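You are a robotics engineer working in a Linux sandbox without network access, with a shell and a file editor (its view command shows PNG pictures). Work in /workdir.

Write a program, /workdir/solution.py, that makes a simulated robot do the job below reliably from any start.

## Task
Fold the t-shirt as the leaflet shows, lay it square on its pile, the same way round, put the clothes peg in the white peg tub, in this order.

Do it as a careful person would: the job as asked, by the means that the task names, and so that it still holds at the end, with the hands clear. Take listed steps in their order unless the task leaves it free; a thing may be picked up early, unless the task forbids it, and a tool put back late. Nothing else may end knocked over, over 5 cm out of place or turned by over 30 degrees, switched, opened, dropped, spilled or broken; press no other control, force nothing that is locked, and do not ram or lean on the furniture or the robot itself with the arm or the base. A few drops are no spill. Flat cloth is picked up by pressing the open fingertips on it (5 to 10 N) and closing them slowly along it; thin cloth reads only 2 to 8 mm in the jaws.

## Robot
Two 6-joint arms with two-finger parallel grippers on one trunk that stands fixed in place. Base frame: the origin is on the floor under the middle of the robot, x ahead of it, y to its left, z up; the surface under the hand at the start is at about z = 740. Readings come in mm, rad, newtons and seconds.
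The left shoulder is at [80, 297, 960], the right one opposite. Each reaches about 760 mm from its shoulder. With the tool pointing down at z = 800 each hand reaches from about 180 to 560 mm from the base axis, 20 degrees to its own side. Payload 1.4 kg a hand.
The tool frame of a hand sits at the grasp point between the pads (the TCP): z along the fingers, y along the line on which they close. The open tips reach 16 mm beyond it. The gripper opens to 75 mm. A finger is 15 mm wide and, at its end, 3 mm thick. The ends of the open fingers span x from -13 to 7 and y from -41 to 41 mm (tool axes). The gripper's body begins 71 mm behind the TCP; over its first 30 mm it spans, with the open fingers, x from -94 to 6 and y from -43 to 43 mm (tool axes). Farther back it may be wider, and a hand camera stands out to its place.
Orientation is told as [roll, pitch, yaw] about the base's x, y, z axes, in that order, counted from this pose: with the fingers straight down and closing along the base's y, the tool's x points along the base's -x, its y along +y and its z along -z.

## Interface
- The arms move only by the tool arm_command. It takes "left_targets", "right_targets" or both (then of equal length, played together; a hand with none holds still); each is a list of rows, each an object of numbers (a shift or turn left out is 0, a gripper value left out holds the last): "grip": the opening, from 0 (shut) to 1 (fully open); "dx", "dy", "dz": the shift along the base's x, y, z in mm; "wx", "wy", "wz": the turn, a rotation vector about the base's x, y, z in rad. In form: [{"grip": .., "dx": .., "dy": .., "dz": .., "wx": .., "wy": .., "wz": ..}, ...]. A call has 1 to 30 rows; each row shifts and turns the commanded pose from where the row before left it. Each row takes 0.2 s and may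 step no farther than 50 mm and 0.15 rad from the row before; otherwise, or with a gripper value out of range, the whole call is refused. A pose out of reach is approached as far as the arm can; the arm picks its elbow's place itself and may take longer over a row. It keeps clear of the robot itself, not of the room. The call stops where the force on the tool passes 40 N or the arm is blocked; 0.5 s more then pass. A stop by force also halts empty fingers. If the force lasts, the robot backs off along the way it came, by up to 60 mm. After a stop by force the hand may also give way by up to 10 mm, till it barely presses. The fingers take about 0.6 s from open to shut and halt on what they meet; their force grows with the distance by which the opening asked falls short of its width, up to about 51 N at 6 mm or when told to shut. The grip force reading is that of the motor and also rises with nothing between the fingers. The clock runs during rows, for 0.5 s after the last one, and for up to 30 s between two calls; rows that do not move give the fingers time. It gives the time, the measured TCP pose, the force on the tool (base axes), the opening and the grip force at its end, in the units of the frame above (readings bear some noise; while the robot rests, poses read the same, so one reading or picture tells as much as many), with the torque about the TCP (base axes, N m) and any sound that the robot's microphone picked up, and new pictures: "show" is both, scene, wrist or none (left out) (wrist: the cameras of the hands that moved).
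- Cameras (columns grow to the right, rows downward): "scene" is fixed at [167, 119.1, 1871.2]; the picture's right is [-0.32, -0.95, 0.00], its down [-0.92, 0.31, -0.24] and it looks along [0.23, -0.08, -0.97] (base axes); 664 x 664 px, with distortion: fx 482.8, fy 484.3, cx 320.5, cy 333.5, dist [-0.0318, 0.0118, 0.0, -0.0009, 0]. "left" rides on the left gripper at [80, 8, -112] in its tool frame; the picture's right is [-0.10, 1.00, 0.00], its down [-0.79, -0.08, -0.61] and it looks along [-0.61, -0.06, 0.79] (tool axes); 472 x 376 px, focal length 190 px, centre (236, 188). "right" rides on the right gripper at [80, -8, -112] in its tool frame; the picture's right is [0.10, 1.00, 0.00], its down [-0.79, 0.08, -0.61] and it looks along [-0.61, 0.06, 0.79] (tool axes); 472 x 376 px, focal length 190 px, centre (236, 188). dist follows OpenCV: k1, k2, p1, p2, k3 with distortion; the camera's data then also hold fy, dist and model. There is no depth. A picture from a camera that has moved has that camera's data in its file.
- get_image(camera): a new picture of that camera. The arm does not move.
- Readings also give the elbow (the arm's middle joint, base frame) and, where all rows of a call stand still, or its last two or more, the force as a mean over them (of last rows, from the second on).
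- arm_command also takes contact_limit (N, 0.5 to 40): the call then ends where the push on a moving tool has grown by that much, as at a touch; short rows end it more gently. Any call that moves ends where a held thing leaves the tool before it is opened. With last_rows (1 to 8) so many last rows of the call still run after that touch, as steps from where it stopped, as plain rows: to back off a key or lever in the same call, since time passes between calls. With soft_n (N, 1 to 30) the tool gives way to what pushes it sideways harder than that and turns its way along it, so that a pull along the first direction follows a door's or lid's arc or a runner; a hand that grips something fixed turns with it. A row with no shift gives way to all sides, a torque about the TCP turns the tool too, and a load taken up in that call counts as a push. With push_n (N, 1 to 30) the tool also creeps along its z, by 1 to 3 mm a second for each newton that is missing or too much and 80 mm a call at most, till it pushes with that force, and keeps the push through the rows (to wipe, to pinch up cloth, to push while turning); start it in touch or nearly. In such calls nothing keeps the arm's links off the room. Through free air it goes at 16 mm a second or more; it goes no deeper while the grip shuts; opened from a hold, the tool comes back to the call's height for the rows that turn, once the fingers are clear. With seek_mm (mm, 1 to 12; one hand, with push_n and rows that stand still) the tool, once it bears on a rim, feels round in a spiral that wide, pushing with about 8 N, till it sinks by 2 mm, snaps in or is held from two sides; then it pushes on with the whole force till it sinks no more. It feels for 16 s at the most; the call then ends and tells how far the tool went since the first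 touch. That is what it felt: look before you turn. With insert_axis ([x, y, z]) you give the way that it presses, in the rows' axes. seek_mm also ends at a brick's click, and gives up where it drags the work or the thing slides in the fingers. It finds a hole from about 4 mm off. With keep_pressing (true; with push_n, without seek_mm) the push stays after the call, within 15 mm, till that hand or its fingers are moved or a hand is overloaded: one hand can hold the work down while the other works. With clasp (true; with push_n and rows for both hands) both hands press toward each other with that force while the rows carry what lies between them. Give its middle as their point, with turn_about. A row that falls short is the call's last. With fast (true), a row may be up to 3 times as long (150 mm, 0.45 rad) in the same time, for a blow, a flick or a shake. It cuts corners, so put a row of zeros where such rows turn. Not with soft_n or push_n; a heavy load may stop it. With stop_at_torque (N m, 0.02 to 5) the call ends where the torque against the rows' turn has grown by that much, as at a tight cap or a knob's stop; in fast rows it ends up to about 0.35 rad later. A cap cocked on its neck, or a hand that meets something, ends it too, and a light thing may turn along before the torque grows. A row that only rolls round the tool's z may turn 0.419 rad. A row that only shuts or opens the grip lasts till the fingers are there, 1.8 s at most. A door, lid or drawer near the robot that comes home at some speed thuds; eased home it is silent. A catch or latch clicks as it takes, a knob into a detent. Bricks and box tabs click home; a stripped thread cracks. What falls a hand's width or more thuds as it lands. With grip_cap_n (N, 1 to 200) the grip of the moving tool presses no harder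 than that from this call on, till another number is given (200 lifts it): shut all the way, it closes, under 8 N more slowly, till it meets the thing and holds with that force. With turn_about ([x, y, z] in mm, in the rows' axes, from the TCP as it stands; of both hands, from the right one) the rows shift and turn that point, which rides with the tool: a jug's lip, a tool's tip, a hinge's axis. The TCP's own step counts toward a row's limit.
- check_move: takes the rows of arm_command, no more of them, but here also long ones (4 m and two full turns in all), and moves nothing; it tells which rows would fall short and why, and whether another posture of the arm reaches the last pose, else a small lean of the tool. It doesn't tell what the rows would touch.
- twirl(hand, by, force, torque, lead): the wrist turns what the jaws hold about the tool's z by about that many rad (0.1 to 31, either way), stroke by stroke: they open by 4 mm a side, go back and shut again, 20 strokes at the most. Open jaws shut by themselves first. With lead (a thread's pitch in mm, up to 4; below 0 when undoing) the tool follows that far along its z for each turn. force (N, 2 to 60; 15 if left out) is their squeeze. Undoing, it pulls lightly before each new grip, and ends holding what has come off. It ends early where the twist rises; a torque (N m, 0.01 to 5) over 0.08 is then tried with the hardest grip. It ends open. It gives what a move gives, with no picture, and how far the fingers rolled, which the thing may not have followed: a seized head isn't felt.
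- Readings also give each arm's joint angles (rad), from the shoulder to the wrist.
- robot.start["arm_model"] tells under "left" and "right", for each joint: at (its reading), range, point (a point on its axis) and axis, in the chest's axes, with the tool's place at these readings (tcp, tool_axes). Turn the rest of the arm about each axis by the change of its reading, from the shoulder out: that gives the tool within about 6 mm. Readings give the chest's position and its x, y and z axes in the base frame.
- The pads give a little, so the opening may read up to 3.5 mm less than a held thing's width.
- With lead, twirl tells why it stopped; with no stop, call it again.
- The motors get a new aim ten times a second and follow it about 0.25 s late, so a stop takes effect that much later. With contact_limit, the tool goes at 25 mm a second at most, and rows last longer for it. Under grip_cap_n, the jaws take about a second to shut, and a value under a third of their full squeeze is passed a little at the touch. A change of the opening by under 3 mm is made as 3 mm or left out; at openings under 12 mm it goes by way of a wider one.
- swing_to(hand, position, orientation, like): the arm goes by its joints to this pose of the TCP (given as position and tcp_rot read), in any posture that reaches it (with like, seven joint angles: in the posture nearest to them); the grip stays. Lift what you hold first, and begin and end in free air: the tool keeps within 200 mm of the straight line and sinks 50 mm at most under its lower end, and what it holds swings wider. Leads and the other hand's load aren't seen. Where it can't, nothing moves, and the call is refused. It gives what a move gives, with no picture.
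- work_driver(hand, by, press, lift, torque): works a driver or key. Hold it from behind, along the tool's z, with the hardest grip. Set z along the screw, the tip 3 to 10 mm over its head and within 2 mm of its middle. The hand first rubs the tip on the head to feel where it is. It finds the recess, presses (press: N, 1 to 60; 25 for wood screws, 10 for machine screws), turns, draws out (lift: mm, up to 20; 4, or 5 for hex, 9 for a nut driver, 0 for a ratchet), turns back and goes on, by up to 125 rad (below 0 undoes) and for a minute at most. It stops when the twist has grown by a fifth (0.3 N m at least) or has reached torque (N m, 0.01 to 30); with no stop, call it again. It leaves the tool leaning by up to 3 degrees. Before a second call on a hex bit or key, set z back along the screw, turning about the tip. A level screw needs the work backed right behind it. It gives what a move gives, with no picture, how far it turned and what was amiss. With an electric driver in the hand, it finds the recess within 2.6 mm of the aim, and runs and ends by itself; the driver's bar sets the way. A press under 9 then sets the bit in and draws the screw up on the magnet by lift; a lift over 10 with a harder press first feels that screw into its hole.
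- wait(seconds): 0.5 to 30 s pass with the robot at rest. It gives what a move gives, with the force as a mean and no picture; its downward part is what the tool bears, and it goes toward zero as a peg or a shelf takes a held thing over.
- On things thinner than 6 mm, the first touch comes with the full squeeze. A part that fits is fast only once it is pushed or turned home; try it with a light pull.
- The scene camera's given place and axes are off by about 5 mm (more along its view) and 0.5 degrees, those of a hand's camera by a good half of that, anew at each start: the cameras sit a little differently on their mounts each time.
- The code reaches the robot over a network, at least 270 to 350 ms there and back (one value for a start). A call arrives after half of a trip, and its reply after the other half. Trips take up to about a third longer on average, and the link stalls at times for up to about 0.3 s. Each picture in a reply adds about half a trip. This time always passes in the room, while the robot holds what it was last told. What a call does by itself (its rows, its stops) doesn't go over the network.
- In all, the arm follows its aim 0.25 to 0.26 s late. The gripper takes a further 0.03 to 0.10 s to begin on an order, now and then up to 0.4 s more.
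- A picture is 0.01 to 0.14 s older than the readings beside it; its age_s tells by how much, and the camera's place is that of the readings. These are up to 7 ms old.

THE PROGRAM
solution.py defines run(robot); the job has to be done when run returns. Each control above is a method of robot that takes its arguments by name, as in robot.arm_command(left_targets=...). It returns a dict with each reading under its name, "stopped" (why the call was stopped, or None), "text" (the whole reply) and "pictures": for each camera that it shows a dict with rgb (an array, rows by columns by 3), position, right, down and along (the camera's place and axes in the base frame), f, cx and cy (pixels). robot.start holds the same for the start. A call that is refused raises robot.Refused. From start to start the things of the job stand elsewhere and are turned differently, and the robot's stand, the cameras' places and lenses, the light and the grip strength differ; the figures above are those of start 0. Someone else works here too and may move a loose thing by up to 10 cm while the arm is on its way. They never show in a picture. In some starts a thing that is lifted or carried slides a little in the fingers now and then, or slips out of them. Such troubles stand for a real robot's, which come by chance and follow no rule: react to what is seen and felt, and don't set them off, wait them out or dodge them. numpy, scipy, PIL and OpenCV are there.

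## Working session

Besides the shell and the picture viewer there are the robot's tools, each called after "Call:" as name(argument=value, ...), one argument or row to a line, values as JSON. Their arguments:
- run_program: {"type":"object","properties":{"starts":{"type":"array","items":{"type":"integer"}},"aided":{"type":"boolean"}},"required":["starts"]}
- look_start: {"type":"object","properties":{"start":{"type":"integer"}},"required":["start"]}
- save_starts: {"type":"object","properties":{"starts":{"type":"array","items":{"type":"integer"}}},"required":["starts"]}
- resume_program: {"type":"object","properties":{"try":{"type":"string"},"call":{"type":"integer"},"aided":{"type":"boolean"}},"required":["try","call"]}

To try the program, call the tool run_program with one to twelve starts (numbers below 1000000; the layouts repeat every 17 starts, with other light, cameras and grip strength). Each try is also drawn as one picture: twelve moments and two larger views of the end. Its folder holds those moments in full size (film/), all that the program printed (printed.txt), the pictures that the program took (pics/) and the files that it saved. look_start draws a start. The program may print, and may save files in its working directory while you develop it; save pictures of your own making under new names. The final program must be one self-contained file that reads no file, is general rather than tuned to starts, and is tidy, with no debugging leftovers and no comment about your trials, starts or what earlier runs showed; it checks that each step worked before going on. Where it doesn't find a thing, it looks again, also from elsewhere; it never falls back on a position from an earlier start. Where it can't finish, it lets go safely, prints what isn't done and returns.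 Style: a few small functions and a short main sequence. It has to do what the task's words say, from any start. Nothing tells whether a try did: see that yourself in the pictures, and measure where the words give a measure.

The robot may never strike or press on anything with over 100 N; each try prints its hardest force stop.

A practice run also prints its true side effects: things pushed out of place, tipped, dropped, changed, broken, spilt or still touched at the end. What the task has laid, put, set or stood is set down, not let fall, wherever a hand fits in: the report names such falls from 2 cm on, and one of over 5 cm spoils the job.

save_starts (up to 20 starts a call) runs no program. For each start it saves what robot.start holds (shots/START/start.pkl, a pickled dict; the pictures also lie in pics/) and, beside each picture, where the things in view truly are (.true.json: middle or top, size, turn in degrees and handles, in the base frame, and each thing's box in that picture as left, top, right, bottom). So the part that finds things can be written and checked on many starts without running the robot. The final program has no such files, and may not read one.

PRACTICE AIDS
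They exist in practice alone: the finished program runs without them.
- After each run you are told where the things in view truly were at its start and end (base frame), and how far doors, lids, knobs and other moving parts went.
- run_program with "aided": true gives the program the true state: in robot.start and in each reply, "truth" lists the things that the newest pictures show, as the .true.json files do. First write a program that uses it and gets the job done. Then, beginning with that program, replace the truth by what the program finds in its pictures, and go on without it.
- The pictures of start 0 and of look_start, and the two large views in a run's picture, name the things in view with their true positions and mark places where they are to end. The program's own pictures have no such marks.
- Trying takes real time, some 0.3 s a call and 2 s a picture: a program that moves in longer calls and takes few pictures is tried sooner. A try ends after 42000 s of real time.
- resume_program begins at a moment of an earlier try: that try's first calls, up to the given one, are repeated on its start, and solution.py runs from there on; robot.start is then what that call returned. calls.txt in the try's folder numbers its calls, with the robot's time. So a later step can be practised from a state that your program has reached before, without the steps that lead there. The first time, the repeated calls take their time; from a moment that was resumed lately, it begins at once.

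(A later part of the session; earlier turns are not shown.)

```bash
cd /workdir; cat src/a_core.py src/e_main.py; cat dev/build.py
```

```text
"""Fold the t-shirt as the leaflet shows, lay it on its pile, put the clothes peg in its tub.

Lengths are in mm, in the base frame.  A place on the flat shirt is (u, v): u from the hem toward
the collar, v from the middle toward the robot's left.
"""
from collections import namedtuple

import cv2
import numpy as np
from scipy.spatial import cKDTree
from scipy.spatial.transform import Rotation

TABLE = 740.0
CLOTH = TABLE + 2
PILE = TABLE + 41
UP = np.array([0.0, 0.0, 1.0])
WOOD = np.array([200.0, 168, 118])                         # colour of the table in plain light

HALF_SHIRT = np.array([(0, 0), (0, 182), (293, 183), (277, 219), (376, 281), (386, 271), (444, 174),
                       (454, 153), (482, 79), (489, 66), (499, 57), (490, 45), (484, 29), (481, 0)], float)
SHIRT = np.r_[HALF_SHIRT, HALF_SHIRT[-2::-1] * [1, -1]]
SLEEVE = np.r_[HALF_SHIRT[2:6], [(420, 214)]]
NECK = np.r_[[(474, 100)], SHIRT[8:19], [(474, -100)]]
WIDTH = 186.0                                              # with the sides in
PILE_SIZE = np.array([222.0, 201.0])
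PILE_PRINT = np.array([-40.0, 3.0])                        # place of the print on the pile
LAID_PRINT = -22.0                                         # its u on the shirt that lies square on top
NEAREST = {'left': 194, 'right': 208}                      # x to which the fingertips may come over the pile
UPRIGHT = {'left': 208, 'right': 228}                      # x to which an upright hand can come there
FOLD_TILT = {'left': -8, 'right': 40}
HANDOVER = (410, 10)                                       # where the peg changes hands

JOINTS = [0, 1, 3, 4, 5, 6]
# How far each joint trails its order, going backward and going forward.
LAG = np.radians([[-0.4, -1.4, -0.85, -0.8, -0.75, -0.85], [0.4, 1.25, 0.6, 0.75, 0.7, 0.8]])
STIFFNESS = np.array([80.0, 80, 80, 40, 10, 10])           # N m per rad
# Spread of what the readings get wrong: joint angles, arm base, tool, camera mount.
ARM_SPREAD = np.r_[np.radians([0.6, 1, 1.5, 3, 1.5, 2.5]), [12] * 3, [5] * 3, [0.006] * 3]
SCENE_SPREAD = np.r_[[8] * 3, [0.01] * 3]

Goal = namedtuple('Goal', 'tip axes grip push', defaults=(None, None, None, 0.0))


class Trouble(Exception):
    """A step that did not work and could not be put right."""


# ---------------------------------------------------------------- geometry

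def turn(vector):
    return Rotation.from_rotvec(vector).as_matrix()


def turn_between(axes, wanted):
    return Rotation.from_matrix(wanted @ axes.T).as_rotvec()


def hand_axes(heading, tilt, lean=0.0):
    """Tool axes for a heading about z, with the fingers tilted toward it and leaned to its left, in degrees."""
    return Rotation.from_euler('ZXY', [heading, lean, -tilt], degrees=True).as_matrix() * [-1, 1, -1]


def unit(degrees):
    return np.array([np.cos(np.radians(degrees)), np.sin(np.radians(degrees))])


def bearing(vector):
    return np.degrees(np.arctan2(vector[1], vector[0]))


def at(place, height):
    return np.array([place[0], place[1], height], float)


class Frame:
    """A place and a heading on the table."""

    def __init__(self, origin, heading):
        self.origin, self.heading = np.array(origin[:2], float), heading
        self.axes = np.array([unit(heading), unit(heading + 90)])

    def world(self, local):
        return self.origin + np.asarray(local, float) @ self.axes

    def local(self, world):
        return (np.asarray(world, float)[..., :2] - self.origin) @ self.axes.T


# ---------------------------------------------------------------- arms

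class Arm:
    """Kinematics of one arm, with its reading errors and joint friction made up for."""

    def __init__(self, name, start):
        model, chest = start['arm_model'][name], np.array(start['chest position'])
        self.name, self.side = name, 1 if name == 'left' else -1
        self.zero = np.array(model['at'])[JOINTS]
        self.low, self.high = np.array(model['range'])[JOINTS].T + [[0.07], [-0.07]]
        self.low[[2, 4]], self.high[[2, 4]] = (0.4, 0.35), (2.9, 2.8)
        self.points = np.array(model['point'])[JOINTS] + chest
        self.hinges = np.array(model['axis'])[JOINTS]
        self.hinges /= np.linalg.norm(self.hinges, axis=1)[:, None]
        self.tcp = np.array(model['tcp']) + chest
        self.tool = Rotation.from_matrix(np.array(model['tool_axes']).T).as_matrix()
        self.base = self.points[0, :2]
        self.error, self.height_error = np.zeros(len(ARM_SPREAD)), 0.0
        self.grip = 1.0
        self.read(start)
        self.restart(False)

    def chain(self, q):
        """The TCP and tool axes as they would be read, and each joint's point and axis."""
        axes, shift, points, hinges = np.eye(3), np.zeros(3), [], []
        for point, hinge, step in zip(self.points, self.hinges, turn(self.hinges * (q - self.zero)[:, None])):
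            points.append(axes @ point + shift)
            hinges.append(axes @ hinge)
            shift, axes = shift + axes @ (point - step @ point), axes @ step
        return axes @ self.tcp + shift, axes @ self.tool, np.array(points), np.array(hinges)

    def true_pose(self, q):
        """Where the lowest point between the fingertips truly is, the tool axes, and their Jacobian."""
        tcp, axes, points, hinges = self.chain(q + self.error[:6])
        tip = tcp + axes @ (self.error[9:12] + [-3 - 7 * np.tanh(6 * axes[2, 0]), 0, 16])
        return tip + self.error[6:9] + self.height_error * UP, axes, np.r_[np.cross(hinges, tip - points).T, hinges.T]

    def solve(self, tip, axes, q):
        """Joint angles near q for a true pose, and by how much they miss it."""
        weight = np.array([1, 1, 1, 25, 25, 25.0])
        for _ in range(25):
            now, now_axes, jacobian = self.true_pose(q)
            miss, jacobian = weight * np.r_[tip - now, turn_between(now_axes, axes)], weight[:, None] * jacobian
            for _ in range(3):
                step = np.linalg.solve(jacobian.T @ jacobian + 30 * np.eye(6), jacobian.T @ miss)
                jacobian[:, ((q <= self.low) & (step < 0)) | ((q >= self.high) & (step > 0))] = 0
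            if np.abs(step).max() < 3e-4:
                break
            q = np.clip(q + step / max(1, np.abs(step).max() / 0.4), self.low, self.high)
        return q, np.linalg.norm(miss)

    def posture(self, tip, axes):
        """Joint angles for a true pose, wherever the arm is now, and by how much they miss it."""
        q = np.array([-self.side * np.radians(bearing(tip[:2] - self.base)), 0.8, 1.3, 0.9, 1.57, 0])
        q, _ = self.solve(tip, hand_axes(bearing(tip[:2] - self.base), 20), q)
        first = self.true_pose(q)[1]
        q, _ = self.solve(tip, Rotation.align_vectors([axes[:, 2]], [first[:, 2]])[0].as_matrix() @ first, q)
        return self.solve(tip, axes, q)

    def reaches(self, tip, axes, bend=0.8):
        """Whether the arm takes that pose with its elbow still well bent."""
        q, miss = self.posture(tip, axes)
        return miss < 0.25 and q[2] > bend

    def tilt_for(self, tips, heading, least=0, most=45):
        """The smallest tilt with which the arm reaches all these places."""
        return next((tilt for tilt in np.arange(least, most, 4)
                     if all(self.reaches(tip, hand_axes(heading, tilt)) for tip in tips)), most)

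    def read(self, reply):
        self.q = np.array(reply[self.name + '_joint angles'])[JOINTS]
        self.width = reply[self.name + '_gripper_width']
        self.squeeze = reply[self.name + '_gripper_force']
        self.tip, self.axes, _ = self.true_pose(self.q)

    def holds(self, least):
        """Whether the jaws press on something at least that thick."""
        return self.width > least and self.squeeze > 3.5

    def lead(self):
        return self.lag.mean(0) + self.slack * (self.lag[1] - self.lag[0]) / 2

    def restart(self, leading):
        """Go on from the measured pose, which the order either leads as usual or has been set to."""
        self.lag, self.slack = LAG, self.slack if leading else np.zeros(6)
        self.order, self.aim = self.q + leading * self.lead(), self.q
        self.goal = Goal(self.tip, self.axes, self.grip)

    def next_order(self, goal):
        """The joint order that brings the tool to the goal and presses it down with the goal's push."""
        q, _ = self.solve(goal.tip, goal.axes, self.aim)
        if goal.push:
            q = q - self.true_pose(q)[2][2] * goal.push / 1000 / STIFFNESS
        self.slack = np.clip(self.slack + (q - self.aim) / 0.003, -1, 1)
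        self.aim, self.goal = q, goal
        return q + self.lead()

    def learn(self):
        """At rest in free air, what is left between aim and reading goes into the next order."""
        if self.miss() > 25:                               # more than friction: the robot holds another order
            self.lag, self.order, self.aim = LAG, self.q + self.lead(), self.q
        left, edge = self.aim - self.q, np.abs(self.slack) > 0.99
        share = np.where(np.array([[-1], [1]]) * self.slack > 0, 1.0, 0.5)
        lag = self.lag + edge * share * left
        self.lag = np.clip(lag, LAG - 0.03, LAG + 0.03)
        if self.tip[2] > TABLE + 100:                      # up here nothing can be holding the hand back
            self.order = self.order - (lag - self.lag).mean(0)
        self.lag[1] = np.maximum(self.lag[1], self.lag[0] + 0.004)
        self.slack = np.clip(2 * (self.order - self.q - self.lag.mean(0)) / (self.lag[1] - self.lag[0]), -1, 1)
        self.aim = self.q

    def fits_rows(self, orders):
        poses = [self.chain(q)[:2] for q in orders]
        return all(np.linalg.norm(b[0] - a[0]) < 49 and np.linalg.norm(turn_between(a[1], b[1])) < 0.148
                   for a, b in zip(poses, poses[1:]))

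    def miss(self):
        return np.linalg.norm(self.tip - self.goal.tip)


def between(first, last, share):
    """The goal part of the way between two goals."""
    return Goal(first.tip + share * (last.tip - first.tip), turn(share * turn_between(first.axes, last.axes)) @ first.axes,
                first.grip + share * (last.grip - first.grip), first.push + share * (last.push - first.push))


def filled(goal, before):
    return Goal(*(old if new is None else new for new, old in zip(goal, before)))


class Body:
    """Both arms and the cameras."""

    def __init__(self, robot):
        self.robot = robot
        self.left, self.right = self.arms = Arm('left', robot.start), Arm('right', robot.start)
        self.scene_error = np.zeros(6)
        self.reply = robot.start

    def plan(self, ways, step):
        """Joint orders and grips for each arm, in steps that one row can take."""
        orders = {arm: [(arm.order, arm.grip)] for arm in ways}
        for goals in zip(*ways.values()):
            legs = {arm: (arm.goal, filled(goal, arm.goal)) for arm, goal in zip(ways, goals)}
            count = max(max(np.linalg.norm(b.tip - a.tip), 320 * np.linalg.norm(turn_between(a.axes, b.axes)))
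                        for a, b in legs.values()) / step
            for share in np.linspace(0, 1, max(1, int(np.ceil(count))) + 1)[1:]:
                ends = {arm: arm.next_order(between(*leg, share)) for arm, leg in legs.items()}
                parts = next(parts for parts in range(1, 200) if all(
                    arm.fits_rows(np.linspace(orders[arm][-1][0], end, parts + 1)) for arm, end in ends.items()))
                for arm, end in ends.items():
                    orders[arm] += [(q, arm.goal.grip) for q in np.linspace(orders[arm][-1][0], end, parts + 1)[1:]]
        return orders

    def move(self, ways, step=36.0, show='none', settle=False, **options):
        """Lead the arms through their goals together; tells whether they went all the way."""
        orders = self.plan({arm: way + [Goal()] * 2 * settle for arm, way in ways.items()}, step)
        total = len(next(iter(orders.values()))) - 1
        for first in range(0, total, 30):
            rows = {arm.name + '_targets': rows_for(arm, orders[arm][first:first + 31]) for arm in ways}
            self.reply = self.robot.arm_command(**rows, show=show if first + 30 >= total else 'none', **options)
            for arm in self.arms:
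                arm.read(self.reply)
            for arm in ways:
                arm.order, arm.grip = orders[arm][min(first + 30, total)]
            if self.reply['stopped'] or 'out of reach' in self.reply['text']:
                for arm in ways:
                    arm.restart(not self.reply['stopped'])
                return False
        for arm in ways if settle else ():
            arm.learn()
        return True

    def travel(self, goals, clear=TABLE + 130, **options):
        """Lift the hands clear of the table, then swing them to their goals by the joints."""
        lifted = {arm: at(arm.goal.tip, max(arm.goal.tip[2], clear)) for arm in goals}
        ends = {arm: np.array([arm.solve(lifted[arm], arm.goal.axes, arm.aim)[0], arm.posture(goal.tip, goal.axes)[0]])
                for arm, goal in goals.items()}
        count = 1 + int(max(np.abs(last - first).max() for first, last in ends.values()) / 0.5)
        ways = {}
        for arm, goal in goals.items():
            poses = [arm.true_pose(q) for q in np.linspace(*ends[arm], count + 1)[1:-1]]
            ways[arm] = [Goal(lifted[arm])] + [Goal(at(tip, max(tip[2], clear)), axes) for tip, axes, _ in poses] + [goal]
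        return self.move(ways, step=44, **options)

    def nearer(self, place):
        return self.left if place[1] > -20 else self.right

    def views(self):
        """The newest pictures."""
        arms = {arm.name: arm for arm in self.arms}
        return [View(self, picture, arms.get(name)) for name, picture in self.reply['pictures'].items()]


def rows_for(arm, orders):
    poses = [arm.chain(q)[:2] for q, _ in orders]
    names = 'dx', 'dy', 'dz', 'wx', 'wy', 'wz', 'grip'
    return [dict(zip(names, map(float, [*(b[0] - a[0]), *turn_between(a[1], b[1]), np.clip(grip, 0, 1)])))
            for a, b, (_, grip) in zip(poses, poses[1:], orders[1:])]


# ---------------------------------------------------------------- pictures

class View:
    """One picture, with the place of its camera corrected by the present calibration."""

    def __init__(self, body, picture, arm):
        self.body, self.arm, self.q = body, arm, None if arm is None else arm.q
        self.rgb = cv2.GaussianBlur(np.asarray(picture['rgb'], np.float32), (0, 0), 0.7)
        self.lens = np.array([[picture['f'], 0, picture['cx']], [0, picture.get('fy', picture['f']), picture['cy']], [0, 0, 1.0]])
        self.distortion = np.array(picture.get('dist', np.zeros(5)), float)
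        self.told = np.array(picture['position'], float), np.array([picture[k] for k in ('right', 'down', 'along')], float).T
        self.locate()

    def locate(self):
        """Set the camera's place and axes, and how they would move with each calibration value."""
        place, axes = self.told
        if self.arm is None:
            error = self.body.scene_error
            self.place, self.axes, self.moves = place + error[:3], turn(error[3:]) @ axes, np.eye(6)
            return
        error = self.arm.error
        told_tcp, told_tool = self.arm.chain(self.q)[:2]
        tcp, tool, points, hinges = self.arm.chain(self.q + error[:6])
        place = tcp + tool @ (error[9:12] + told_tool.T @ (place - told_tcp))
        self.place, self.axes = place + error[6:9], tool @ turn(error[12:]) @ told_tool.T @ axes
        none = np.zeros((3, 3))
        self.moves = np.block([[np.cross(hinges, place - points).T, np.eye(3), tool, none], [hinges.T, none, none, tool]])

    def rays(self, pixels):
        flat = cv2.undistortPoints(np.asarray(pixels, float).reshape(-1, 1, 2), self.lens, self.distortion).reshape(-1, 2)
        return np.c_[flat, np.ones(len(flat))] @ self.axes.T

    def ground(self, pixels, height):
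        """Where the pixels lie if they are at that height."""
        rays = self.rays(pixels)
        return (self.place + rays * ((height - self.place[2]) / np.minimum(rays[:, 2:], -0.05)))[:, :2]

    def pixels(self, places):
        x, y, z = np.moveaxis((places - self.place) @ self.axes, -1, 0)
        x, y = x / np.maximum(z, 1e-3), y / np.maximum(z, 1e-3)
        k1, k2, p1, p2, k3 = self.distortion
        r2 = np.minimum(x * x + y * y, 4)
        swell = 1 + r2 * (k1 + r2 * (k2 + r2 * k3))
        x, y = x * swell + 2 * p1 * x * y + p2 * (r2 + 2 * x * x), y * swell + p1 * (r2 + 2 * y * y) + 2 * p2 * x * y
        found = np.stack([self.lens[0, 0] * x + self.lens[0, 2], self.lens[1, 1] * y + self.lens[1, 2]], -1)
        return np.where((z > 1)[..., None], np.clip(found, -99, 9999), -99)

    def sample(self, image, places):
        """An image of this camera, read at a grid of places."""
        return cv2.remap(image.astype(np.float32), self.pixels(places).astype(np.float32), None, cv2.INTER_LINEAR)

    def blue(self):
        red, _, blue = np.moveaxis(self.rgb, -1, 0)
        return blue > 1.25 * red + 8

    def wood(self):
        red, green, blue = np.moveaxis(self.rgb, -1, 0)
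        return (red > 1.2 * blue) & (green > 1.05 * blue) & (red > 58) & (green > 0.68 * red)

    def red(self):
        """Pixels of a red hue, be they dark or pink with glare.  The table tells the cast of the light."""
        cast = np.median(np.r_[self.rgb[self.wood()], [WOOD]], axis=0) / WOOD
        red, green, blue = np.moveaxis(self.rgb * cast[0] / cast, -1, 0)
        return (red > 1.3 * green + 8) & (green - blue < 0.22 * (red - blue))

    def fiery(self):
        return self.red() | (self.rgb[..., 0] > 1.9 * self.rgb[..., 1] + 10)

    def cloth_votes(self):
        """1 for pixels of blue cloth, -1 for those of the table."""
        return 1.0 * self.blue() - self.wood()

    def print_votes(self):
        """1 for pixels that are paler than the cloth, -1 for those of plain cloth."""
        light, blue = self.rgb.sum(-1), self.blue()
        return 1.0 * (~blue & (light > 1.3 * np.median(np.r_[light[blue], 0]))) - blue

    def pale(self):
        """Pixels that are clearly paler than the table, whatever the cast of the light."""
        paleness = np.log((self.rgb[..., 2] + 5) / (self.rgb[..., 0] + 5))
        return (paleness > np.percentile(np.r_[paleness[self.wood()], 0], 18) + 0.17) & ~self.blue()

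    def table(self):
        """Pixels of the table's own colour, and the glare into which that fades without an edge."""
        own = self.wood() & ~self.pale()
        light = np.log(cv2.GaussianBlur(self.rgb, (0, 0), 0.8) + 20)
        smooth = cv2.morphologyEx(light, cv2.MORPH_GRADIENT, np.ones((3, 3), np.uint8)).max(-1) < 0.07
        areas = cv2.connectedComponents(np.uint8(smooth), connectivity=4)[1]
        bare = smooth & (np.bincount(areas.ravel(), own.ravel() - 0.1) > 50)[areas]
        return own | (cv2.morphologyEx(np.uint8(bare), cv2.MORPH_CLOSE, np.ones((5, 5), np.uint8)) > 0)

    def white(self):
        return self.pale() & ~self.table()

    def white_votes(self):
        """1 for plain white pixels, less near print, -1 for those of the table or of blue cloth, 0 for dark or red ones."""
        light, near = self.rgb.sum(-1), np.ones((7, 7), np.uint8)
        inked = cv2.dilate(np.uint8(light < 0.68 * cv2.morphologyEx(light, cv2.MORPH_CLOSE, near)), near)
        peg = cv2.dilate(np.uint8(self.red()), np.ones((11, 11), np.uint8))
        return np.where(self.white(), 1 - 1.5 * inked, -1) * (1 - peg) * (light > 0.42 * np.median(np.r_[light[self.wood()], 0]))

    def outline(self):
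        """Pixels where blue cloth borders on the table, and for each a pixel just beyond the border."""
        warmth, near = self.rgb[..., 0] - self.rgb[..., 2], np.ones((5, 5), np.uint8)
        level = warmth - (cv2.dilate(warmth, near) + cv2.erode(warmth, near)) / 2
        table = np.uint8(self.table() & ~self.blue())
        shadow = cv2.dilate(table, np.ones((21, 21), np.uint8)) & (self.rgb[..., 0] > 1.3 * self.rgb[..., 2] + 3) & (self.rgb[..., 0] < 60)
        cloth = cv2.dilate(np.uint8(self.blue()), np.ones((11, 11), np.uint8)) & (warmth < -2)      # rounded edges look grey
        border = (cv2.dilate(cloth, near) & cv2.dilate(table | shadow, np.ones((7, 7), np.uint8))) > 0
        border[:3] = border[-3:] = border[:, :3] = border[:, -3:] = False
        found = []
        for step in (1, 0), (0, 1):
            beside = np.roll(level, (-step[1], -step[0]), (0, 1))
            rows, columns = np.nonzero(border & (level * beside < 0))
            share = level[rows, columns] / (level - beside)[rows, columns]
            found.append(np.c_[columns, rows] + share[:, None] * step)
        found = np.vstack(found)
        slopes = np.stack(np.gradient(cv2.GaussianBlur(warmth, (0, 0), 1.2))[::-1], -1)[tuple(found.round().astype(int).T[::-1])]
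        return found, found + slopes / (np.linalg.norm(slopes, axis=1, keepdims=True) + 1e-6)

    def on_ground(self, pixels, beyond, height):
        """Outline pixels as places at that height, with their outward normals."""
        places = self.ground(pixels, height)
        along = self.ground(pixels + (beyond - pixels) @ [[0, 1], [-1, 0]], height) - places
        normals = along @ [[0, 1], [-1, 0]]
        return places, normals / (np.linalg.norm(normals, axis=1, keepdims=True) + 1e-9)


def grid(xs, ys, height):
    return np.stack(np.meshgrid(xs, ys, [float(height)], indexing='ij'), -1)[:, :, 0]


def border_points(polygon):
    """Points every mm along a polygon that runs clockwise, with their outward normals."""
    points, normals = [], []
    for a, b in zip(polygon, polygon[1:]):
        count = int(np.linalg.norm(b - a))
        points.append(np.linspace(a, b, count, endpoint=False))
        normals.append(np.tile(unit(bearing(b - a) + 90), (count, 1)))
    return np.vstack(points), np.vstack(normals)


def box(length, width):
    return np.array([(-1, -1), (-1, 1), (1, 1), (1, -1)]) * [length / 2, width / 2]


def spot(views, votes, polygon, headings, xs, ys, heights=(CLOTH,), cell=5.0):
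    """The frame in which a shape has most votes within it and fewest around it, and its score from -1 to 1."""
    reach = cell * int(np.abs(polygon).max() * 1.3 / cell + 4)
    xs, ys = np.arange(xs[0] - reach, xs[1] + reach, cell), np.arange(ys[0] - reach, ys[1] + reach, cell)
    maps = [np.min([view.sample(votes(view), grid(xs, ys, height)) for height in heights], axis=0) for view in views]
    tally = sum(maps) / np.maximum(sum(np.abs(one) for one in maps), 1)
    best = []
    for heading in headings:
        shape = np.zeros((int(2 * reach / cell) + 1,) * 2, np.uint8)
        cv2.fillPoly(shape, [(Frame((reach, reach), heading).world(polygon)[:, ::-1] / cell).round().astype(np.int32)], 1)
        ring = cv2.dilate(shape, np.ones((int(30 / cell) | 1,) * 2, np.uint8)) - shape
        score = cv2.matchTemplate(tally, np.float32(0.65 * shape / shape.sum() - 0.35 * ring / ring.sum()), cv2.TM_CCORR)
        row, column = np.unravel_index(score.argmax(), score.shape)
        best.append((score.max(), xs[row] + reach, ys[column] + reach, heading))
    score, x, y, heading = max(best)
    return Frame((x, y), heading), score


def calibrate(body, views, shirt, reaches):
    """Fit the arms' and cameras' errors and the shirt's place, so that all pictures show its outline there."""
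    points, normals = border_points(SHIRT)
    outlines = [[part[::max(1, len(part) // 600)] for part in view.outline()] for view in views]
    slots = {body.left: slice(3, 18), body.right: slice(18, 33), None: slice(33, 39)}
    spread = np.r_[100, 100, 0.2, ARM_SPREAD, ARM_SPREAD, SCENE_SPREAD]
    for reach in reaches:
        tree = cKDTree(np.c_[points, 3 * reach * normals])
        values = np.r_[0, 0, 0, body.left.error, body.right.error, body.scene_error]
        matrix, vector, matched = np.diag(spread ** -2), -values / spread ** 2, []
        for view, (pixels, beyond) in zip(views, outlines):
            view.locate()
            if not len(pixels):
                matched.append(0)
                continue
            places, facing = view.on_ground(pixels, beyond, CLOTH)
            far, nearest = tree.query(np.c_[shirt.local(places), 3 * reach * facing @ shirt.axes.T])
            normal, lever = normals[nearest] @ shirt.axes, points[nearest] @ shirt.axes
            sight = np.c_[places, np.full(len(places), CLOTH)] - view.place
            pull = np.c_[normal, -(normal * sight[:, :2]).sum(1) / sight[:, 2]]
            rows = np.zeros((len(places), len(values)))
            rows[:, :3] = -np.c_[normal, lever[:, 0] * normal[:, 1] - lever[:, 1] * normal[:, 0]]
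            rows[:, slots[view.arm]] = np.c_[pull, np.cross(sight, pull)] @ view.moves
            blur = np.linalg.norm(sight, axis=1) * np.linalg.norm(pull, axis=1) / view.lens[0, 0]
            weight = (1 + (far / reach) ** 2) ** -2 / (4 * blur ** 2 + reach ** 2)
            matrix += rows.T @ (rows * weight[:, None])
            vector -= rows.T @ (weight * ((places - shirt.origin - lever) * normal).sum(1))
            matched.append(int((far < 4).sum()))
        values += np.linalg.solve(matrix, vector)
        shirt = Frame(shirt.origin + values[:2], shirt.heading + np.degrees(values[2]))
        body.left.error, body.right.error, body.scene_error = (values[slot] for slot in slots.values())
    for view in views:
        view.locate()
    for arm in body.arms:
        arm.tip, arm.axes, _ = arm.true_pose(arm.q)
        arm.goal = Goal(arm.tip, arm.axes, arm.grip)
    return shirt, matched


# ---------------------------------------------------------------- the job

def check_laid(body, pile):
    """Look at the pile again, and tell if the shirt does not lie square on it."""
    views = over_pile(body, pile, PILE + 20)
    found = offsets(views[:1], pile) or offsets(views[1:], pile)
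    if found is None:
        raise Trouble('the t-shirt does not lie face up on its pile')
    if np.abs(found[:2]).max() > 22:
        print('Not done: the t-shirt lies on its pile, but not square.')


def finish(body):
    """Set down whatever the hands still hold, let go, and take them clear."""
    for arm in body.arms:
        if arm.holds(12):
            put_on_table(body, arm)
    full = [arm for arm in body.arms if arm.holds(0.8)]
    if full:
        body.move({arm: [Goal(at(arm.tip, (PILE if arm.tip[1] > 180 else TABLE) + 30))] for arm in full}, step=25)
        body.move({arm: [Goal(grip=0.5), Goal(), Goal(arm.tip + 80 * UP)] for arm in full})
    put_aside(body, *body.arms)


def run(robot):
    body = Body(robot)
    left_to_do = ['fold the t-shirt', 'lay it on its pile', 'put the peg in the tub']
    try:
        strip, size = fold_sides(body, survey(body))
        pack, _ = measure_pack(body, fold_hem(body, *make_room(body, strip, size)))
        left_to_do.pop(0)
        pack, size = turn_round(body, pack)
        pile = find_pile(body)
        lay_on_pile(body, pile, *lift_pack(body, pack, size))
        check_laid(body, pile)
        left_to_do.pop(0)
        stow_peg(body)
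    except (Trouble, robot.Refused) as trouble:
        print(f'Not done: {", ".join(left_to_do)} ({trouble}).')
    finish(body)
"build.py [experiment] : writes solution.py from src (+ harness + experiment)"
import sys,glob,pickle,os
s=''.join(open(f).read() for f in sorted(glob.glob('/workdir/src/[a-z]_*.py')))
if len(sys.argv)>1:
    s+=open('/workdir/dev/harness.py').read()
    cams={int(os.path.basename(d)):[round(float(x),1) for x in pickle.load(open(d+'/start.pkl','rb'))['pictures']['scene']['position']] for d in glob.glob('/workdir/shots/*')}
    s+=f'CAMS = {{k: np.array(v) for k, v in {cams}.items()}}\n'+''.join(open(f'/workdir/dev/{a}.py').read() for a in sys.argv[1:])
open('/workdir/solution.py','w').write(s)
```

```bash
cd /workdir; cat src/b_cloth.py src/d_peg.py; ls runs | tail -5; ls runs/$(ls runs | tail -1) | head -30; cat dev/harness.py; cat dev/h2.py; cat dev/x10.py
```

```text
# ---------------------------------------------------------------- looking

def rest_goal(arm):
    return Goal(np.array([250.0, arm.side * 470, 1000]), hand_axes(arm.side * 25, 0))


def put_aside(body, *arms):
    """Take these hands to their rest.  If the way is barred, the other hand goes to its own rest first."""
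    goals = {arm: rest_goal(arm) for arm in arms if np.linalg.norm(arm.tip - rest_goal(arm).tip) > 30}
    if goals and not body.travel(goals, TABLE + 160):
        for arm in sorted(body.arms, key=lambda arm: arm in goals):
            body.travel({arm: rest_goal(arm)}, TABLE + 160)


def take_turn(body, place):
    """The hand that is nearer to a place, with the other one out of its way."""
    arm = body.nearer(place)
    put_aside(body, *(other for other in body.arms if other is not arm))
    return arm


def look(body, spots):
    """Pictures from the hands' cameras.  spots gives each hand a place for its tips, a heading and the least tilt."""
    body.travel({arm: Goal(tip, hand_axes(heading, arm.tilt_for([tip], heading, tilt)), float(arm.grip > 0))
                 for arm, (tip, heading, tilt) in spots.items()}, show='wrist', settle=True)
    return body.views()


def look_at(body, frame, u, v=135, height=210, tilt=-8, heading=0):
    """Pictures from both hands, held on either side of a frame's middle line."""
    return look(body, {arm: (at(frame.world((u, arm.side * v)), TABLE + height), arm.side * heading, tilt) for arm in body.arms})


def look_down(body, place, height=250):
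    """A picture from the nearer hand, held over a place."""
    arm = take_turn(body, place)
    return look(body, {arm: (at(place, TABLE + height), bearing(place - arm.base) / 2, -8)})


def short_of(body, place):
    """Where the nearer hand has a place in the middle of its picture."""
    way = place - body.nearer(place).base
    return place - np.clip(np.linalg.norm(way) - 150, 50, 125) * unit(bearing(way))


def search(body, what, find, places):
    """Look down on one place after another, till find makes the thing out in the picture."""
    for place in places:
        found = find(look_down(body, np.array(place, float)))
        if found is not None:
            return found
    raise Trouble(what + ' was not found')


def survey(body):
    """Find the flat shirt and calibrate both arms on its outline."""
    views = body.views()
    for x in 300, 400, 230, None:
        shirt, score = spot(views, View.cloth_votes, SHIRT, (0, -8, 8), (110, 350), (-330, 330))
        if score > 0.5:
            break
        if x is None:
            raise Trouble('the flat t-shirt was not found')
        views += look_at(body, Frame((x, 0), 0), 0, 170, 300)
    shirt, _ = calibrate(body, views, shirt, [40, 30, 25, 20, 15, 10, 7, 5, 3])
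    for place in (225, 160, 210, 10, -10), (160, 190, 160, 15, -60), (100, 180, 150, -25, 0), (280, 220, 200, -5, 20), (350, 150, 140, 30, -10):
        views += look_at(body, shirt, *place)
        shirt, matched = calibrate(body, views, shirt, [15, 10, 6, 4, 3, 2, 2])
    if sum(matched) < 1000:
        raise Trouble('the t-shirt does not lie flat')
    return shirt


def outline_of(views, thickness=0.0, level=CLOTH):
    """Places on the outline of cloth that thick with their outward normals, from steep enough lines of sight."""
    places, normals = [np.zeros((0, 2))], [np.zeros((0, 2))]
    for view in views:
        pixels, beyond = view.outline()
        if len(pixels):
            found, facing = view.on_ground(pixels, beyond, level + thickness / 4)
            sight = (found - view.place[:2]) / (view.place[2] - level)
            hidden = thickness * np.maximum((sight * facing).sum(1), 0)
            keep = (np.linalg.norm(sight, axis=1) < 1.7) & (hidden < 10)
            places.append((found - facing * hidden[:, None])[keep])
            normals.append(facing[keep])
    return np.vstack(places), np.vstack(normals)


def refit(frame, polygon, outline, reaches=(35, 25, 18, 12, 8, 5, 3, 3)):
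    """Shift and turn a frame till the polygon lies on the outline; also the share of it that was seen."""
    (points, normals), (places, facing) = border_points(polygon), outline
    if not len(places):
        return frame, 0.0
    middle = points.mean(0)
    for reach in reaches:
        tree = cKDTree(np.c_[places, 3 * reach * facing])
        lever, normal, pivot = (points - middle) @ frame.axes, normals @ frame.axes, frame.world(middle)
        far, nearest = tree.query(np.c_[pivot + lever, 3 * reach * normal])
        rows = np.c_[normal, lever[:, 0] * normal[:, 1] - lever[:, 1] * normal[:, 0]]
        weighted = rows.T * (1 + (far / reach) ** 2) ** -2
        change = np.linalg.solve(weighted @ rows + np.diag([1, 1, 3e4]), weighted @ ((places[nearest] - pivot - lever) * normal).sum(1))
        heading = frame.heading + np.degrees(change[2])
        frame = Frame(Frame(pivot + change[:2], heading).world(-middle), heading)
    return frame, np.mean(cKDTree(places).query(frame.world(points))[0] < 5)


def fit_box(frame, size, outline):
    """The rectangle, near the given one, along which the outline runs: its frame in the middle, its size, and the share seen of its near end and sides."""
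    size = np.array(size, float)
    for reach in 70, 45, 30, 20, 14, 14:
        places, facing = frame.local(outline[0]), outline[1] @ frame.axes.T
        sides, slopes, seen = np.outer(size / 2, [-1, 1]), [], []
        for axis, end in (0, 0), (0, 1), (1, 0), (1, 1):
            along, across = places[:, 1 - axis], places[:, axis]
            near = (facing[:, axis] * (2 * end - 1) > 0.75) & (np.abs(across - sides[axis, end]) < reach)
            bands = np.linspace(-0.44, 0.44, 9) * size[1 - axis]
            marks = np.array([((a + b) / 2, np.median(across[inside])) for a, b in zip(bands, bands[1:])
                              if (inside := near & (along > a) & (along < b)).sum() > 3]).reshape(-1, 2)
            seen.append(len(marks) / 8)
            if len(marks) > 1:
                sides[axis, end] = np.median(marks[:, 1])
                slopes += [((2 * axis - 1) * (b[1] - a[1]) / (b[0] - a[0])) for i, a in enumerate(marks) for b in marks[i + 1:] if b[0] - a[0] > 70]
        frame = Frame(frame.world(sides.mean(1)), frame.heading + (np.degrees(np.median(slopes)) if slopes else 0))
        size = sides[:, 1] - sides[:, 0]
    return frame, size, min(seen[:1] + seen[2:])


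# ---------------------------------------------------------------- handling cloth

def hover(body, aims, level):
    """Bring each hand to its goal from above, correcting on the way, till it is a finger's breadth over the level."""
    body.travel({arm: Goal(at(aim.tip, level + 100), aim.axes, aim.grip) for arm, aim in aims.items()}, level + 100)
    for height in 45, 32, 24, 18:
        body.move({arm: [Goal(at(aim.tip, level + height + lead), aim.axes) for lead in (18, 9, 0)[height < 40:]]
                   for arm, aim in aims.items()}, step=20, settle=True)
        if height < 40 and all(arm.miss() < 2.5 for arm in aims):
            break


def press(body, goals, flat):
    """Press the fingers down gently.  On flat cloth, where they come to rest corrects the height that the pictures gave."""
    for _ in range(4):
        if not body.move({arm: [goal._replace(push=share * goal.push) for share in (0, 0.35, 0.7, 1)] for arm, goal in goals.items()}, step=10):
            return False
        errors = {arm: flat * (CLOTH - 0.5 - arm.tip[2]) for arm in goals}
        for arm, error in errors.items():
            arm.height_error += error
        if max(errors.values()) < 4:
            break
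    return True


def pinch(body, spots, opening, thickness=2.0, flat=False):
    """Pinch up cloth across its edge.  spots gives each hand a place for its inner finger, the way to the edge, and its axes."""
    def closing(arm, share, push):
        place, out, axes = spots[arm]
        return Goal(at(place + (1 - share) * opening / 2 * out, CLOTH + thickness / 6), axes, (1 - share) * opening / 75, push)

    hover(body, {arm: closing(arm, 0, 0) for arm in spots}, CLOTH + thickness / 2)
    done = 0
    for push in 7, 5, 3:
        shares = np.r_[np.linspace(done, 1, 1 + int((1 - done) * opening // 5)), 1, 1]
        if (press(body, {arm: closing(arm, done, push) for arm in spots}, flat and not done)
                and body.move({arm: [closing(arm, share, push) for share in shares] for arm in spots})):
            return
        done = np.clip(1 - max(arm.width for arm in spots) / opening, 0, 1)


def arch(arm, end, axes, peak, count=10):
    """Goals that carry what the hand holds over to the end, like a page."""
    first, last = Goal(arm.goal.tip, arm.goal.axes, 0.0), Goal(end, axes, 0.0)
    goals = [between(first, last, share) for share in np.linspace(0, 1, count + 1)[1:]]
    rises = [peak * min(1, 2.4 * share, 2.4 * (1 - share)) for share in np.linspace(0, 1, count + 1)[1:]]
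    return [Goal(first.tip + 8 * UP)] + [Goal(goal.tip + (rise + 6 * (rise > 0)) * UP, goal.axes) for goal, rise in zip(goals, rises)]


def let_go(body, ways, rake=25.0, opening=30.0, rise=12.0, pose=lambda arm, tip: Goal(tip)):
    """Open the fingers and draw each hand along its way and up, which unrolls the pinched edge."""
    steps = (0, 0, 0), (opening / 4, 0, 0.5), (opening / 2, 1, 1), (opening / 2, 1, 1), ((opening + rake) / 2, rise / 3, 1), (opening / 2 + rake, rise, 1)
    goals = {arm: [pose(arm, arm.goal.tip + at(ahead * way, up))._replace(grip=share * opening / 75) for ahead, up, share in steps]
             for arm, way in ways.items()}
    if not body.move({arm: way + [Goal(way[-1].tip + (80 - rise) * UP)] for arm, way in goals.items()}):
        body.move({arm: [Goal(grip=opening / 75), Goal(arm.tip + 80 * UP)] for arm in ways})


# ---------------------------------------------------------------- the peg

def peg_in(views, height=TABLE + 9):
    """The frame of the peg, along its length: a slim red patch that is not part of an orange one."""
    xs, ys = np.arange(150, 700, 1.5), np.arange(-600, 660, 1.5)
    for view in views:
        red, fiery = (np.uint8(view.sample(mask, grid(xs, ys, height)) > 0.5) for mask in (view.red(), view.fiery()))
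        count, labels = cv2.connectedComponents(cv2.dilate(red, np.ones((7, 7), np.uint8)))
        for label in range(1, count):
            rows, columns = np.nonzero(red * (labels == label))
            if len(rows) > max(150, 0.65 * fiery[labels == label].sum()):
                places = np.c_[xs[rows], ys[columns]]
                peg = Frame(places.mean(0), bearing(np.linalg.eigh(np.cov(places.T))[1][:, 1]))
                low, high = np.percentile(peg.local(places), [1, 99], axis=0)
                if 42 < high[0] - low[0] < 100 and 10 < high[1] - low[1] < 42:
                    return Frame(peg.world(((low[0] + high[0]) / 2, 0)), peg.heading)
    return None


def area_of(frame, length, width, height):
    places = grid(np.arange(-length / 2, length / 2, 3), np.arange(-width / 2, width / 2, 3), height)
    places[..., :2] = frame.world(places[..., :2])
    return places


def tub_in(views):
    """The frame of the white tub, along its length.  Unlike glare, it has walls that are darker than its floor."""
    shape, heights = box(125, 85), [TABLE + 4, TABLE + 31]
    tub, _ = spot(views, View.white_votes, shape, range(0, 180, 10), (250, 690), (100, 650), heights)
    tub, score = spot(views, View.white_votes, shape, tub.heading + np.arange(-9, 10, 3),
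                      tub.origin[0] + np.array([-12, 12]), tub.origin[1] + np.array([-12, 12]), heights, 2.0)
    places = area_of(tub, 125, 85, TABLE + 31)
    light = np.concatenate([view.sample(view.rgb.sum(-1), places)[view.sample(view.white(), places) > 0.5] for view in views])
    return tub if score > 0.52 and np.percentile(light, 8) < 0.8 * np.percentile(light, 92) else None


def white_around(view, peg):
    """Whether the peg lies within the tub, which then shows whichever way one goes from it."""
    rays = peg.world([np.linspace((42, 15) * unit(angle), (85, 50) * unit(angle), 40) for angle in range(0, 360, 10)])
    white = view.sample(view.white(), np.dstack([rays, np.full(rays.shape[:2], TABLE + 9)])) > 0.5
    return white.any(1).mean() > 0.8


def pose_along(arm, thing, height):
    """The goal over a thing with the jaws across its length, leaning no more than the arm needs to reach it and to keep off the robot."""
    outward = bearing(thing.origin - arm.base)
    off = (thing.heading - outward + 90) % 180 - 90
    sideways = abs(off) > 40
    for slope in np.arange(np.clip(0.35 * (thing.origin[0] - 295), -12 if sideways else -27, 0), 41, 3):
        axes = hand_axes(outward + off, slope * (not sideways), -np.sign(off) * slope * sideways)
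        if all(arm.reaches(at(thing.origin, height + above), axes) for above in (0, 60)):
            break
    return Goal(at(thing.origin, height), axes)


def pick_peg(body, peg):
    """Grip the peg with the nearer hand; tells that hand, or None if the peg is not in it."""
    arm = take_turn(body, peg.origin)
    aim = pose_along(arm, peg, TABLE + 4)
    body.travel({arm: Goal(aim.tip + 110 * UP, aim.axes, 0.65)}, show='wrist', settle=True)
    for height, show in (45, 'wrist'), (16, 'none'):
        peg = peg_in(body.views())
        if peg is None or np.linalg.norm(peg.origin - aim.tip[:2]) > 25:
            return None
        aim = pose_along(arm, peg, TABLE + 4)
        body.move({arm: [Goal(aim.tip + (height + 12) * UP, aim.axes), Goal(aim.tip + height * UP)]}, step=20, show=show, settle=True)
    for _ in range(2):
        body.move({arm: [aim]}, step=8, settle=True)
        if arm.tip[2] < aim.tip[2] + 3:
            break
    body.move({arm: [Goal(grip=0.0)] + [Goal()] * 7}, grip_cap_n=25)
    body.move({arm: [Goal(aim.tip + 50 * UP)]}, step=20)
    if arm.holds(8):
        return arm
    body.move({arm: [Goal(grip=0.65), Goal(aim.tip + 110 * UP)]})
    return None


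def bring(body, arm, aim, clear):
    """Carry the peg at the clear height, and look down from just over the aim; tells whether it is still in the hand."""
    body.travel({arm: Goal(at(aim.tip, clear), aim.axes)}, clear, settle=True)
    if arm.holds(8):
        body.move({arm: [Goal(aim.tip + 58 * UP, aim.axes), Goal(aim.tip + 48 * UP)]}, step=20, show='wrist', settle=True)
    if not arm.holds(8):
        body.move({arm: [Goal(grip=1.0)]})
    return arm.grip == 0


def set_down(body, arm, aim):
    """Lower the peg till it rests, let go and back off."""
    body.move({arm: [Goal(aim.tip + 30 * UP, aim.axes), Goal(aim.tip + 16 * UP)]}, step=14, settle=True)
    body.move({arm: [aim, Goal(push=1.0), Goal(push=1.0)]}, step=8)
    body.move({arm: [Goal(None, None, (arm.width + 11) / 75), Goal(), Goal(aim.tip - 45 * aim.axes[:, 2]), Goal(aim.tip + 110 * UP)]}, step=20)


def put_on_table(body, arm):
    """Set the peg down where both hands reach it."""
    aim = pose_along(arm, Frame(HANDOVER, 0), TABLE + 5)
    if bring(body, arm, aim, TABLE + 70):
        set_down(body, arm, aim)


def find_tub(body):
    """The tub's frame, from close by if what the hand holds does not hide it."""
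    tub = search(body, 'the peg tub', tub_in, [(420, 390), (440, 270), (400, 510), (330, 380), (440, 150)])
    close = tub_in(look_down(body, short_of(body, tub.origin), 225))
    return tub if close is None else close


def tub_below(view, tub):
    """Whether white shows where the tub should be, and hardly any table."""
    places = area_of(tub, 101, 67, TABLE + 20)
    white, table = ((view.sample(mask, places) > 0.5).sum() for mask in (view.white(), view.table()))
    return white > 60 and white > 4 * table


def put_in_tub(body, tub):
    """Set the peg down in the tub, once a look from right above shows the tub in its place; tells that place."""
    arm = body.left
    for _ in range(3):
        rim = pose_along(arm, tub, TABLE + 30)
        aim = Goal(at(rim.tip + 22 * rim.axes[:, 2], TABLE + 8), rim.axes)
        if not bring(body, arm, aim, TABLE + 110):
            return tub
        if tub_below(body.views()[0], tub):
            set_down(body, arm, aim)
            return tub
        tub = find_tub(body)
    raise Trouble('the peg tub does not stay in its place')


def stow_peg(body):
    """Put the peg in the tub, looking for it anew after each move.  The right hand sets it down where the left can take it."""
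    places = [(340, -260), (320, -60), (300, -400), (320, 120), (450, 380), (480, -200), (480, 40), (280, 280)]
    tub = find_tub(body)
    for _ in range(8):
        peg = search(body, 'the clothes peg', peg_in, places)
        if white_around(body.views()[0], peg):
            return
        arm = pick_peg(body, peg)
        if arm is body.right:
            put_on_table(body, arm)
        elif arm is body.left:
            tub = put_in_tub(body, tub)
        places.insert(0, short_of(body, (arm or body.nearer(peg.origin)).tip[:2]))
    raise Trouble('the clothes peg could not be put in the tub')
035_start5052
035_start5069
035_start5086
035_start5103
035_start5120
calls.txt
film
film.png
log.pkl
log.txt
pics
printed.txt
solution.py


# ================================================================ DEV HARNESS
import pickle, time, sys
np.set_printoptions(precision=1, suppress=True, linewidth=170)
LOG = []
_print = print
def print(*a):
    if 'DRY' in sys.argv[0].upper(): _print(*a); return
    with open('log.txt', 'a') as f: _print(*a, file=f)
_move = Body.move
def _logged(self, ways, step=36.0, show='none', settle=False, **options):
    who = getattr(_logged, 'who', None) or sys._getframe(1).f_code.co_name
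    ok = _move(self, ways, step, show, settle, **options)
    r = self.reply
    LOG.append(dict(who=who, ok=ok, t=r['t'], T=time.time(), moved=[a.name for a in ways],
                    arms={a.name: dict(q=a.q, order=a.order, aim=a.aim, lag=a.lag, slack=a.slack, tip=a.tip, axes=a.axes, goal=tuple(a.goal), error=a.error, height=a.height_error) for a in self.arms},
                    scene_error=self.scene_error, rep={k: v for k, v in r.items() if k != 'pictures'},
                    pics={c: {k: v for k, v in p.items() if k != 'rgb'} for c, p in r['pictures'].items()}))
    for a in ways:
        print(f"{len(LOG):3d} {who[:9]:9s} t={r['t']:.1f} T={time.time()%1e5:.0f} {a.name[0]} tip", a.tip, 'miss', a.tip - a.goal.tip, 'F', r[a.name + '_contact_force'], 'w', a.width, a.squeeze, '' if ok else 'NOT OK')
    odd = [l for l in r['text'].split('\n') if any(w in l for w in ('stopped', 'reach', 'leant', 'sound', 'struck', 'thud'))]
    if odd: print('    !!', ' | '.join(odd)[:400])
    pickle.dump(LOG, open('log.pkl', 'wb'))
    return ok
Body.move = _logged
def note(k, v):
    LOG[-1].setdefault('notes', {})[k] = v; pickle.dump(LOG, open('log.pkl', 'wb'))
def true_shirt(reply):
    return ([t for t in reply.get('truth', []) if 'club' in t['name']] or [t for e in LOG[::-1] for t in e['rep'].get('truth', []) if 'club' in t['name']] or [None])[0]
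def which(robot):
    p = np.array(robot.start['pictures']['scene']['position'])
    return min(CAMS, key=lambda k: np.abs(CAMS[k] - p).sum())
def stage(body, frame, u0, u1, w=104):
    if type(body.robot).__name__ == 'Fake':
        body.robot.paint([frame.world([(u0, -w), (u1, -w), (u1, w), (u0, w)])])
        true_shirt(body.robot.start)['neck'] = list(frame.world((u1, 0)))
def wrap(name, after=None, before=None):
    f = globals()[name]
    def g(*a, **k):
        if before: before(*a, **k)
        r = f(*a, **k)
        if after: after(r, *a, **k)
        return r
    globals()[name] = g
def truth_of(body, word):
    for rep in [e['rep'] for e in LOG[::-1]] + [body.robot.start]:
        t = [t for t in rep.get('truth', []) if word in t['name']]
        if t: return max(t, key=lambda t: (t.get('centre') or t['top'])[2])
def tell(body):
    t = true_shirt(body.reply)
    if t: print('   truth', [np.array(t[k]).astype(int).tolist() for k in ('corners', 'top_z', 'neck', 'own_corners') if k in t])
FAKE = lambda body: type(body.robot).__name__ == 'Fake'
def _survey(shirt, body):
    global CONV, BODY, SHIRT0
    SHIRT0 = shirt; BODY = body; t0 = true_shirt(body.robot.start); print('shirt', shirt.origin, shirt.heading); note('shirt0', (shirt.origin, shirt.heading))
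    if t0: T = Frame((t0['own_corners'][0][0], t0['neck'][1]), 0); CONV = lambda p: shirt.world(T.local(p))
wrap('survey', _survey)
def _found(word):
    def f(r, views, *a):
        t = truth_of(BODY, word)
        print('   see', word, r and (r.origin, round(r.heading, 1)), 'true', t and (CONV(t.get('centre') or t['top']), t['yaw']))
    return f
wrap('peg_in', _found('clothes')); wrap('tub_in', _found('peg tub')); wrap('pile_in', _found('folded'))
def _pile(r, body):
    t = truth_of(body, 'folded'); print('   pile', r.origin, round(r.heading, 1), 'true', t and (CONV(t['centre']), t['yaw'] + 90)); note('pilefit', (r.origin, r.heading, None))
wrap('find_pile', _pile)
def _off(r, *a): print('   offsets', r and np.array(r)); note('offsets', r)
wrap('offsets', _off)
wrap('fit_box', lambda r, *a: print('     box', r[0].origin, round(r[0].heading, 1), r[1], r[2]))
def _strip(r, body, *a): print('   strip', r[0].origin, round(r[0].heading, 1), r[1]); note('strip', (r[0].origin, r[0].heading, r[1]))
wrap('measure_strip', _strip)
def _pack(r, body, *a): print('   pack', r[0].origin, round(r[0].heading, 1), r[1]); note('pack', (r[0].origin, r[0].heading, r[1])); tell(body)
wrap('measure_pack', _pack)
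wrap('press', lambda r, b, g, f: f and print('   height', [round(a.height_error, 1) for a in b.arms]))
wrap('tub_below', lambda r, *a: print('   tub_below', r)); wrap('white_around', lambda r, *a: print('   white_around', r))
_spot = spot
def spot(*a, **k):
    r = _spot(*a, **k); print('     spot', a[1].__name__, r[0].origin, r[0].heading, round(r[1], 2)); return r
PILES = {0: (339, 411, 2), 1: (363, 326, 14), 2: (323, 381, -10), 3: (375, 496, -2), 4: (363, 389, 7), 5: (316, 416, -3), 6: (309, 500, 2), 7: (374, 308, 1), 8: (383, 349, 2),
         9: (369, 339, 6), 10: (319, 402, 4), 11: (378, 400, 2), 12: (360, 295, 8), 13: (378, 459, -2), 14: (333, 454, 9), 15: (316, 404, -7), 16: (359, 338, 7)}
WATCH = set()
_inner = Body.move
def _watched(self, ways, step=36.0, show='none', settle=False, **options):
    who = sys._getframe(1).f_code.co_name
    if show == 'none' and who in WATCH: show = 'both'
    _logged.who = who
    return _inner(self, ways, step, show, settle, **options)
Body.move = _watched
def on_pile(body, pile, tag):
    put_aside(body, body.right)
    body.travel({body.left: Goal(np.array([330., 60, 1000]), hand_axes(-45, 0), 1.0)}, 950, show='scene', settle=True)
    t = truth_of(body, 'folded'); true = Frame(CONV(t['centre']), t['yaw'] + 90 + SHIRT0.heading) if t and t['centre'][2] > 760 else pile
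    note('pile', (true.origin, true.heading)); note('tag', tag); s = true_shirt(body.reply)
    if 'corners' in s:
        c = true.local([CONV(p) for p in s['corners']]); print('   on pile', tag, 'middle', c.mean(0), 'corners', c.round().ravel(), 'top', s['top_z'], 'neck', true.local(CONV(s['neck'])), 'fit', true.local(pile.origin))
    else: print('   on pile', s)
_run = run
def run(robot):
    aided = 'truth' in robot.start
    if type(robot).__name__ == 'Fake':
        wrap('measure_strip', before=lambda b, s, *a: stage(b, s, -242, 242, 98))
        wrap('measure_pack', before=lambda b, s, *a: stage(b, s, -118, 118, 98))
        wrap('fold_hem', before=lambda b, s, *a: b.robot.paint([Frame(s.world((-242 - 188, 0)), 0).world(np.r_[NECK, [(250, -100), (250, 100)]])]))
        wrap('lay_on_pile', lambda r, b, *a: b.robot.paint([]))
        globals()['check_laid'] = lambda *a: None
        globals()['press'] = lambda b, g, f, p=press: p(b, g, False)
    if aided:
        wrap('pull_square', lambda *a: WATCH.clear(), lambda *a: WATCH.update({'carry', 'let_go'}))
        wrap('check_laid', lambda r, b, p: on_pile(b, p, 'laid'))
    _run(robot)
```

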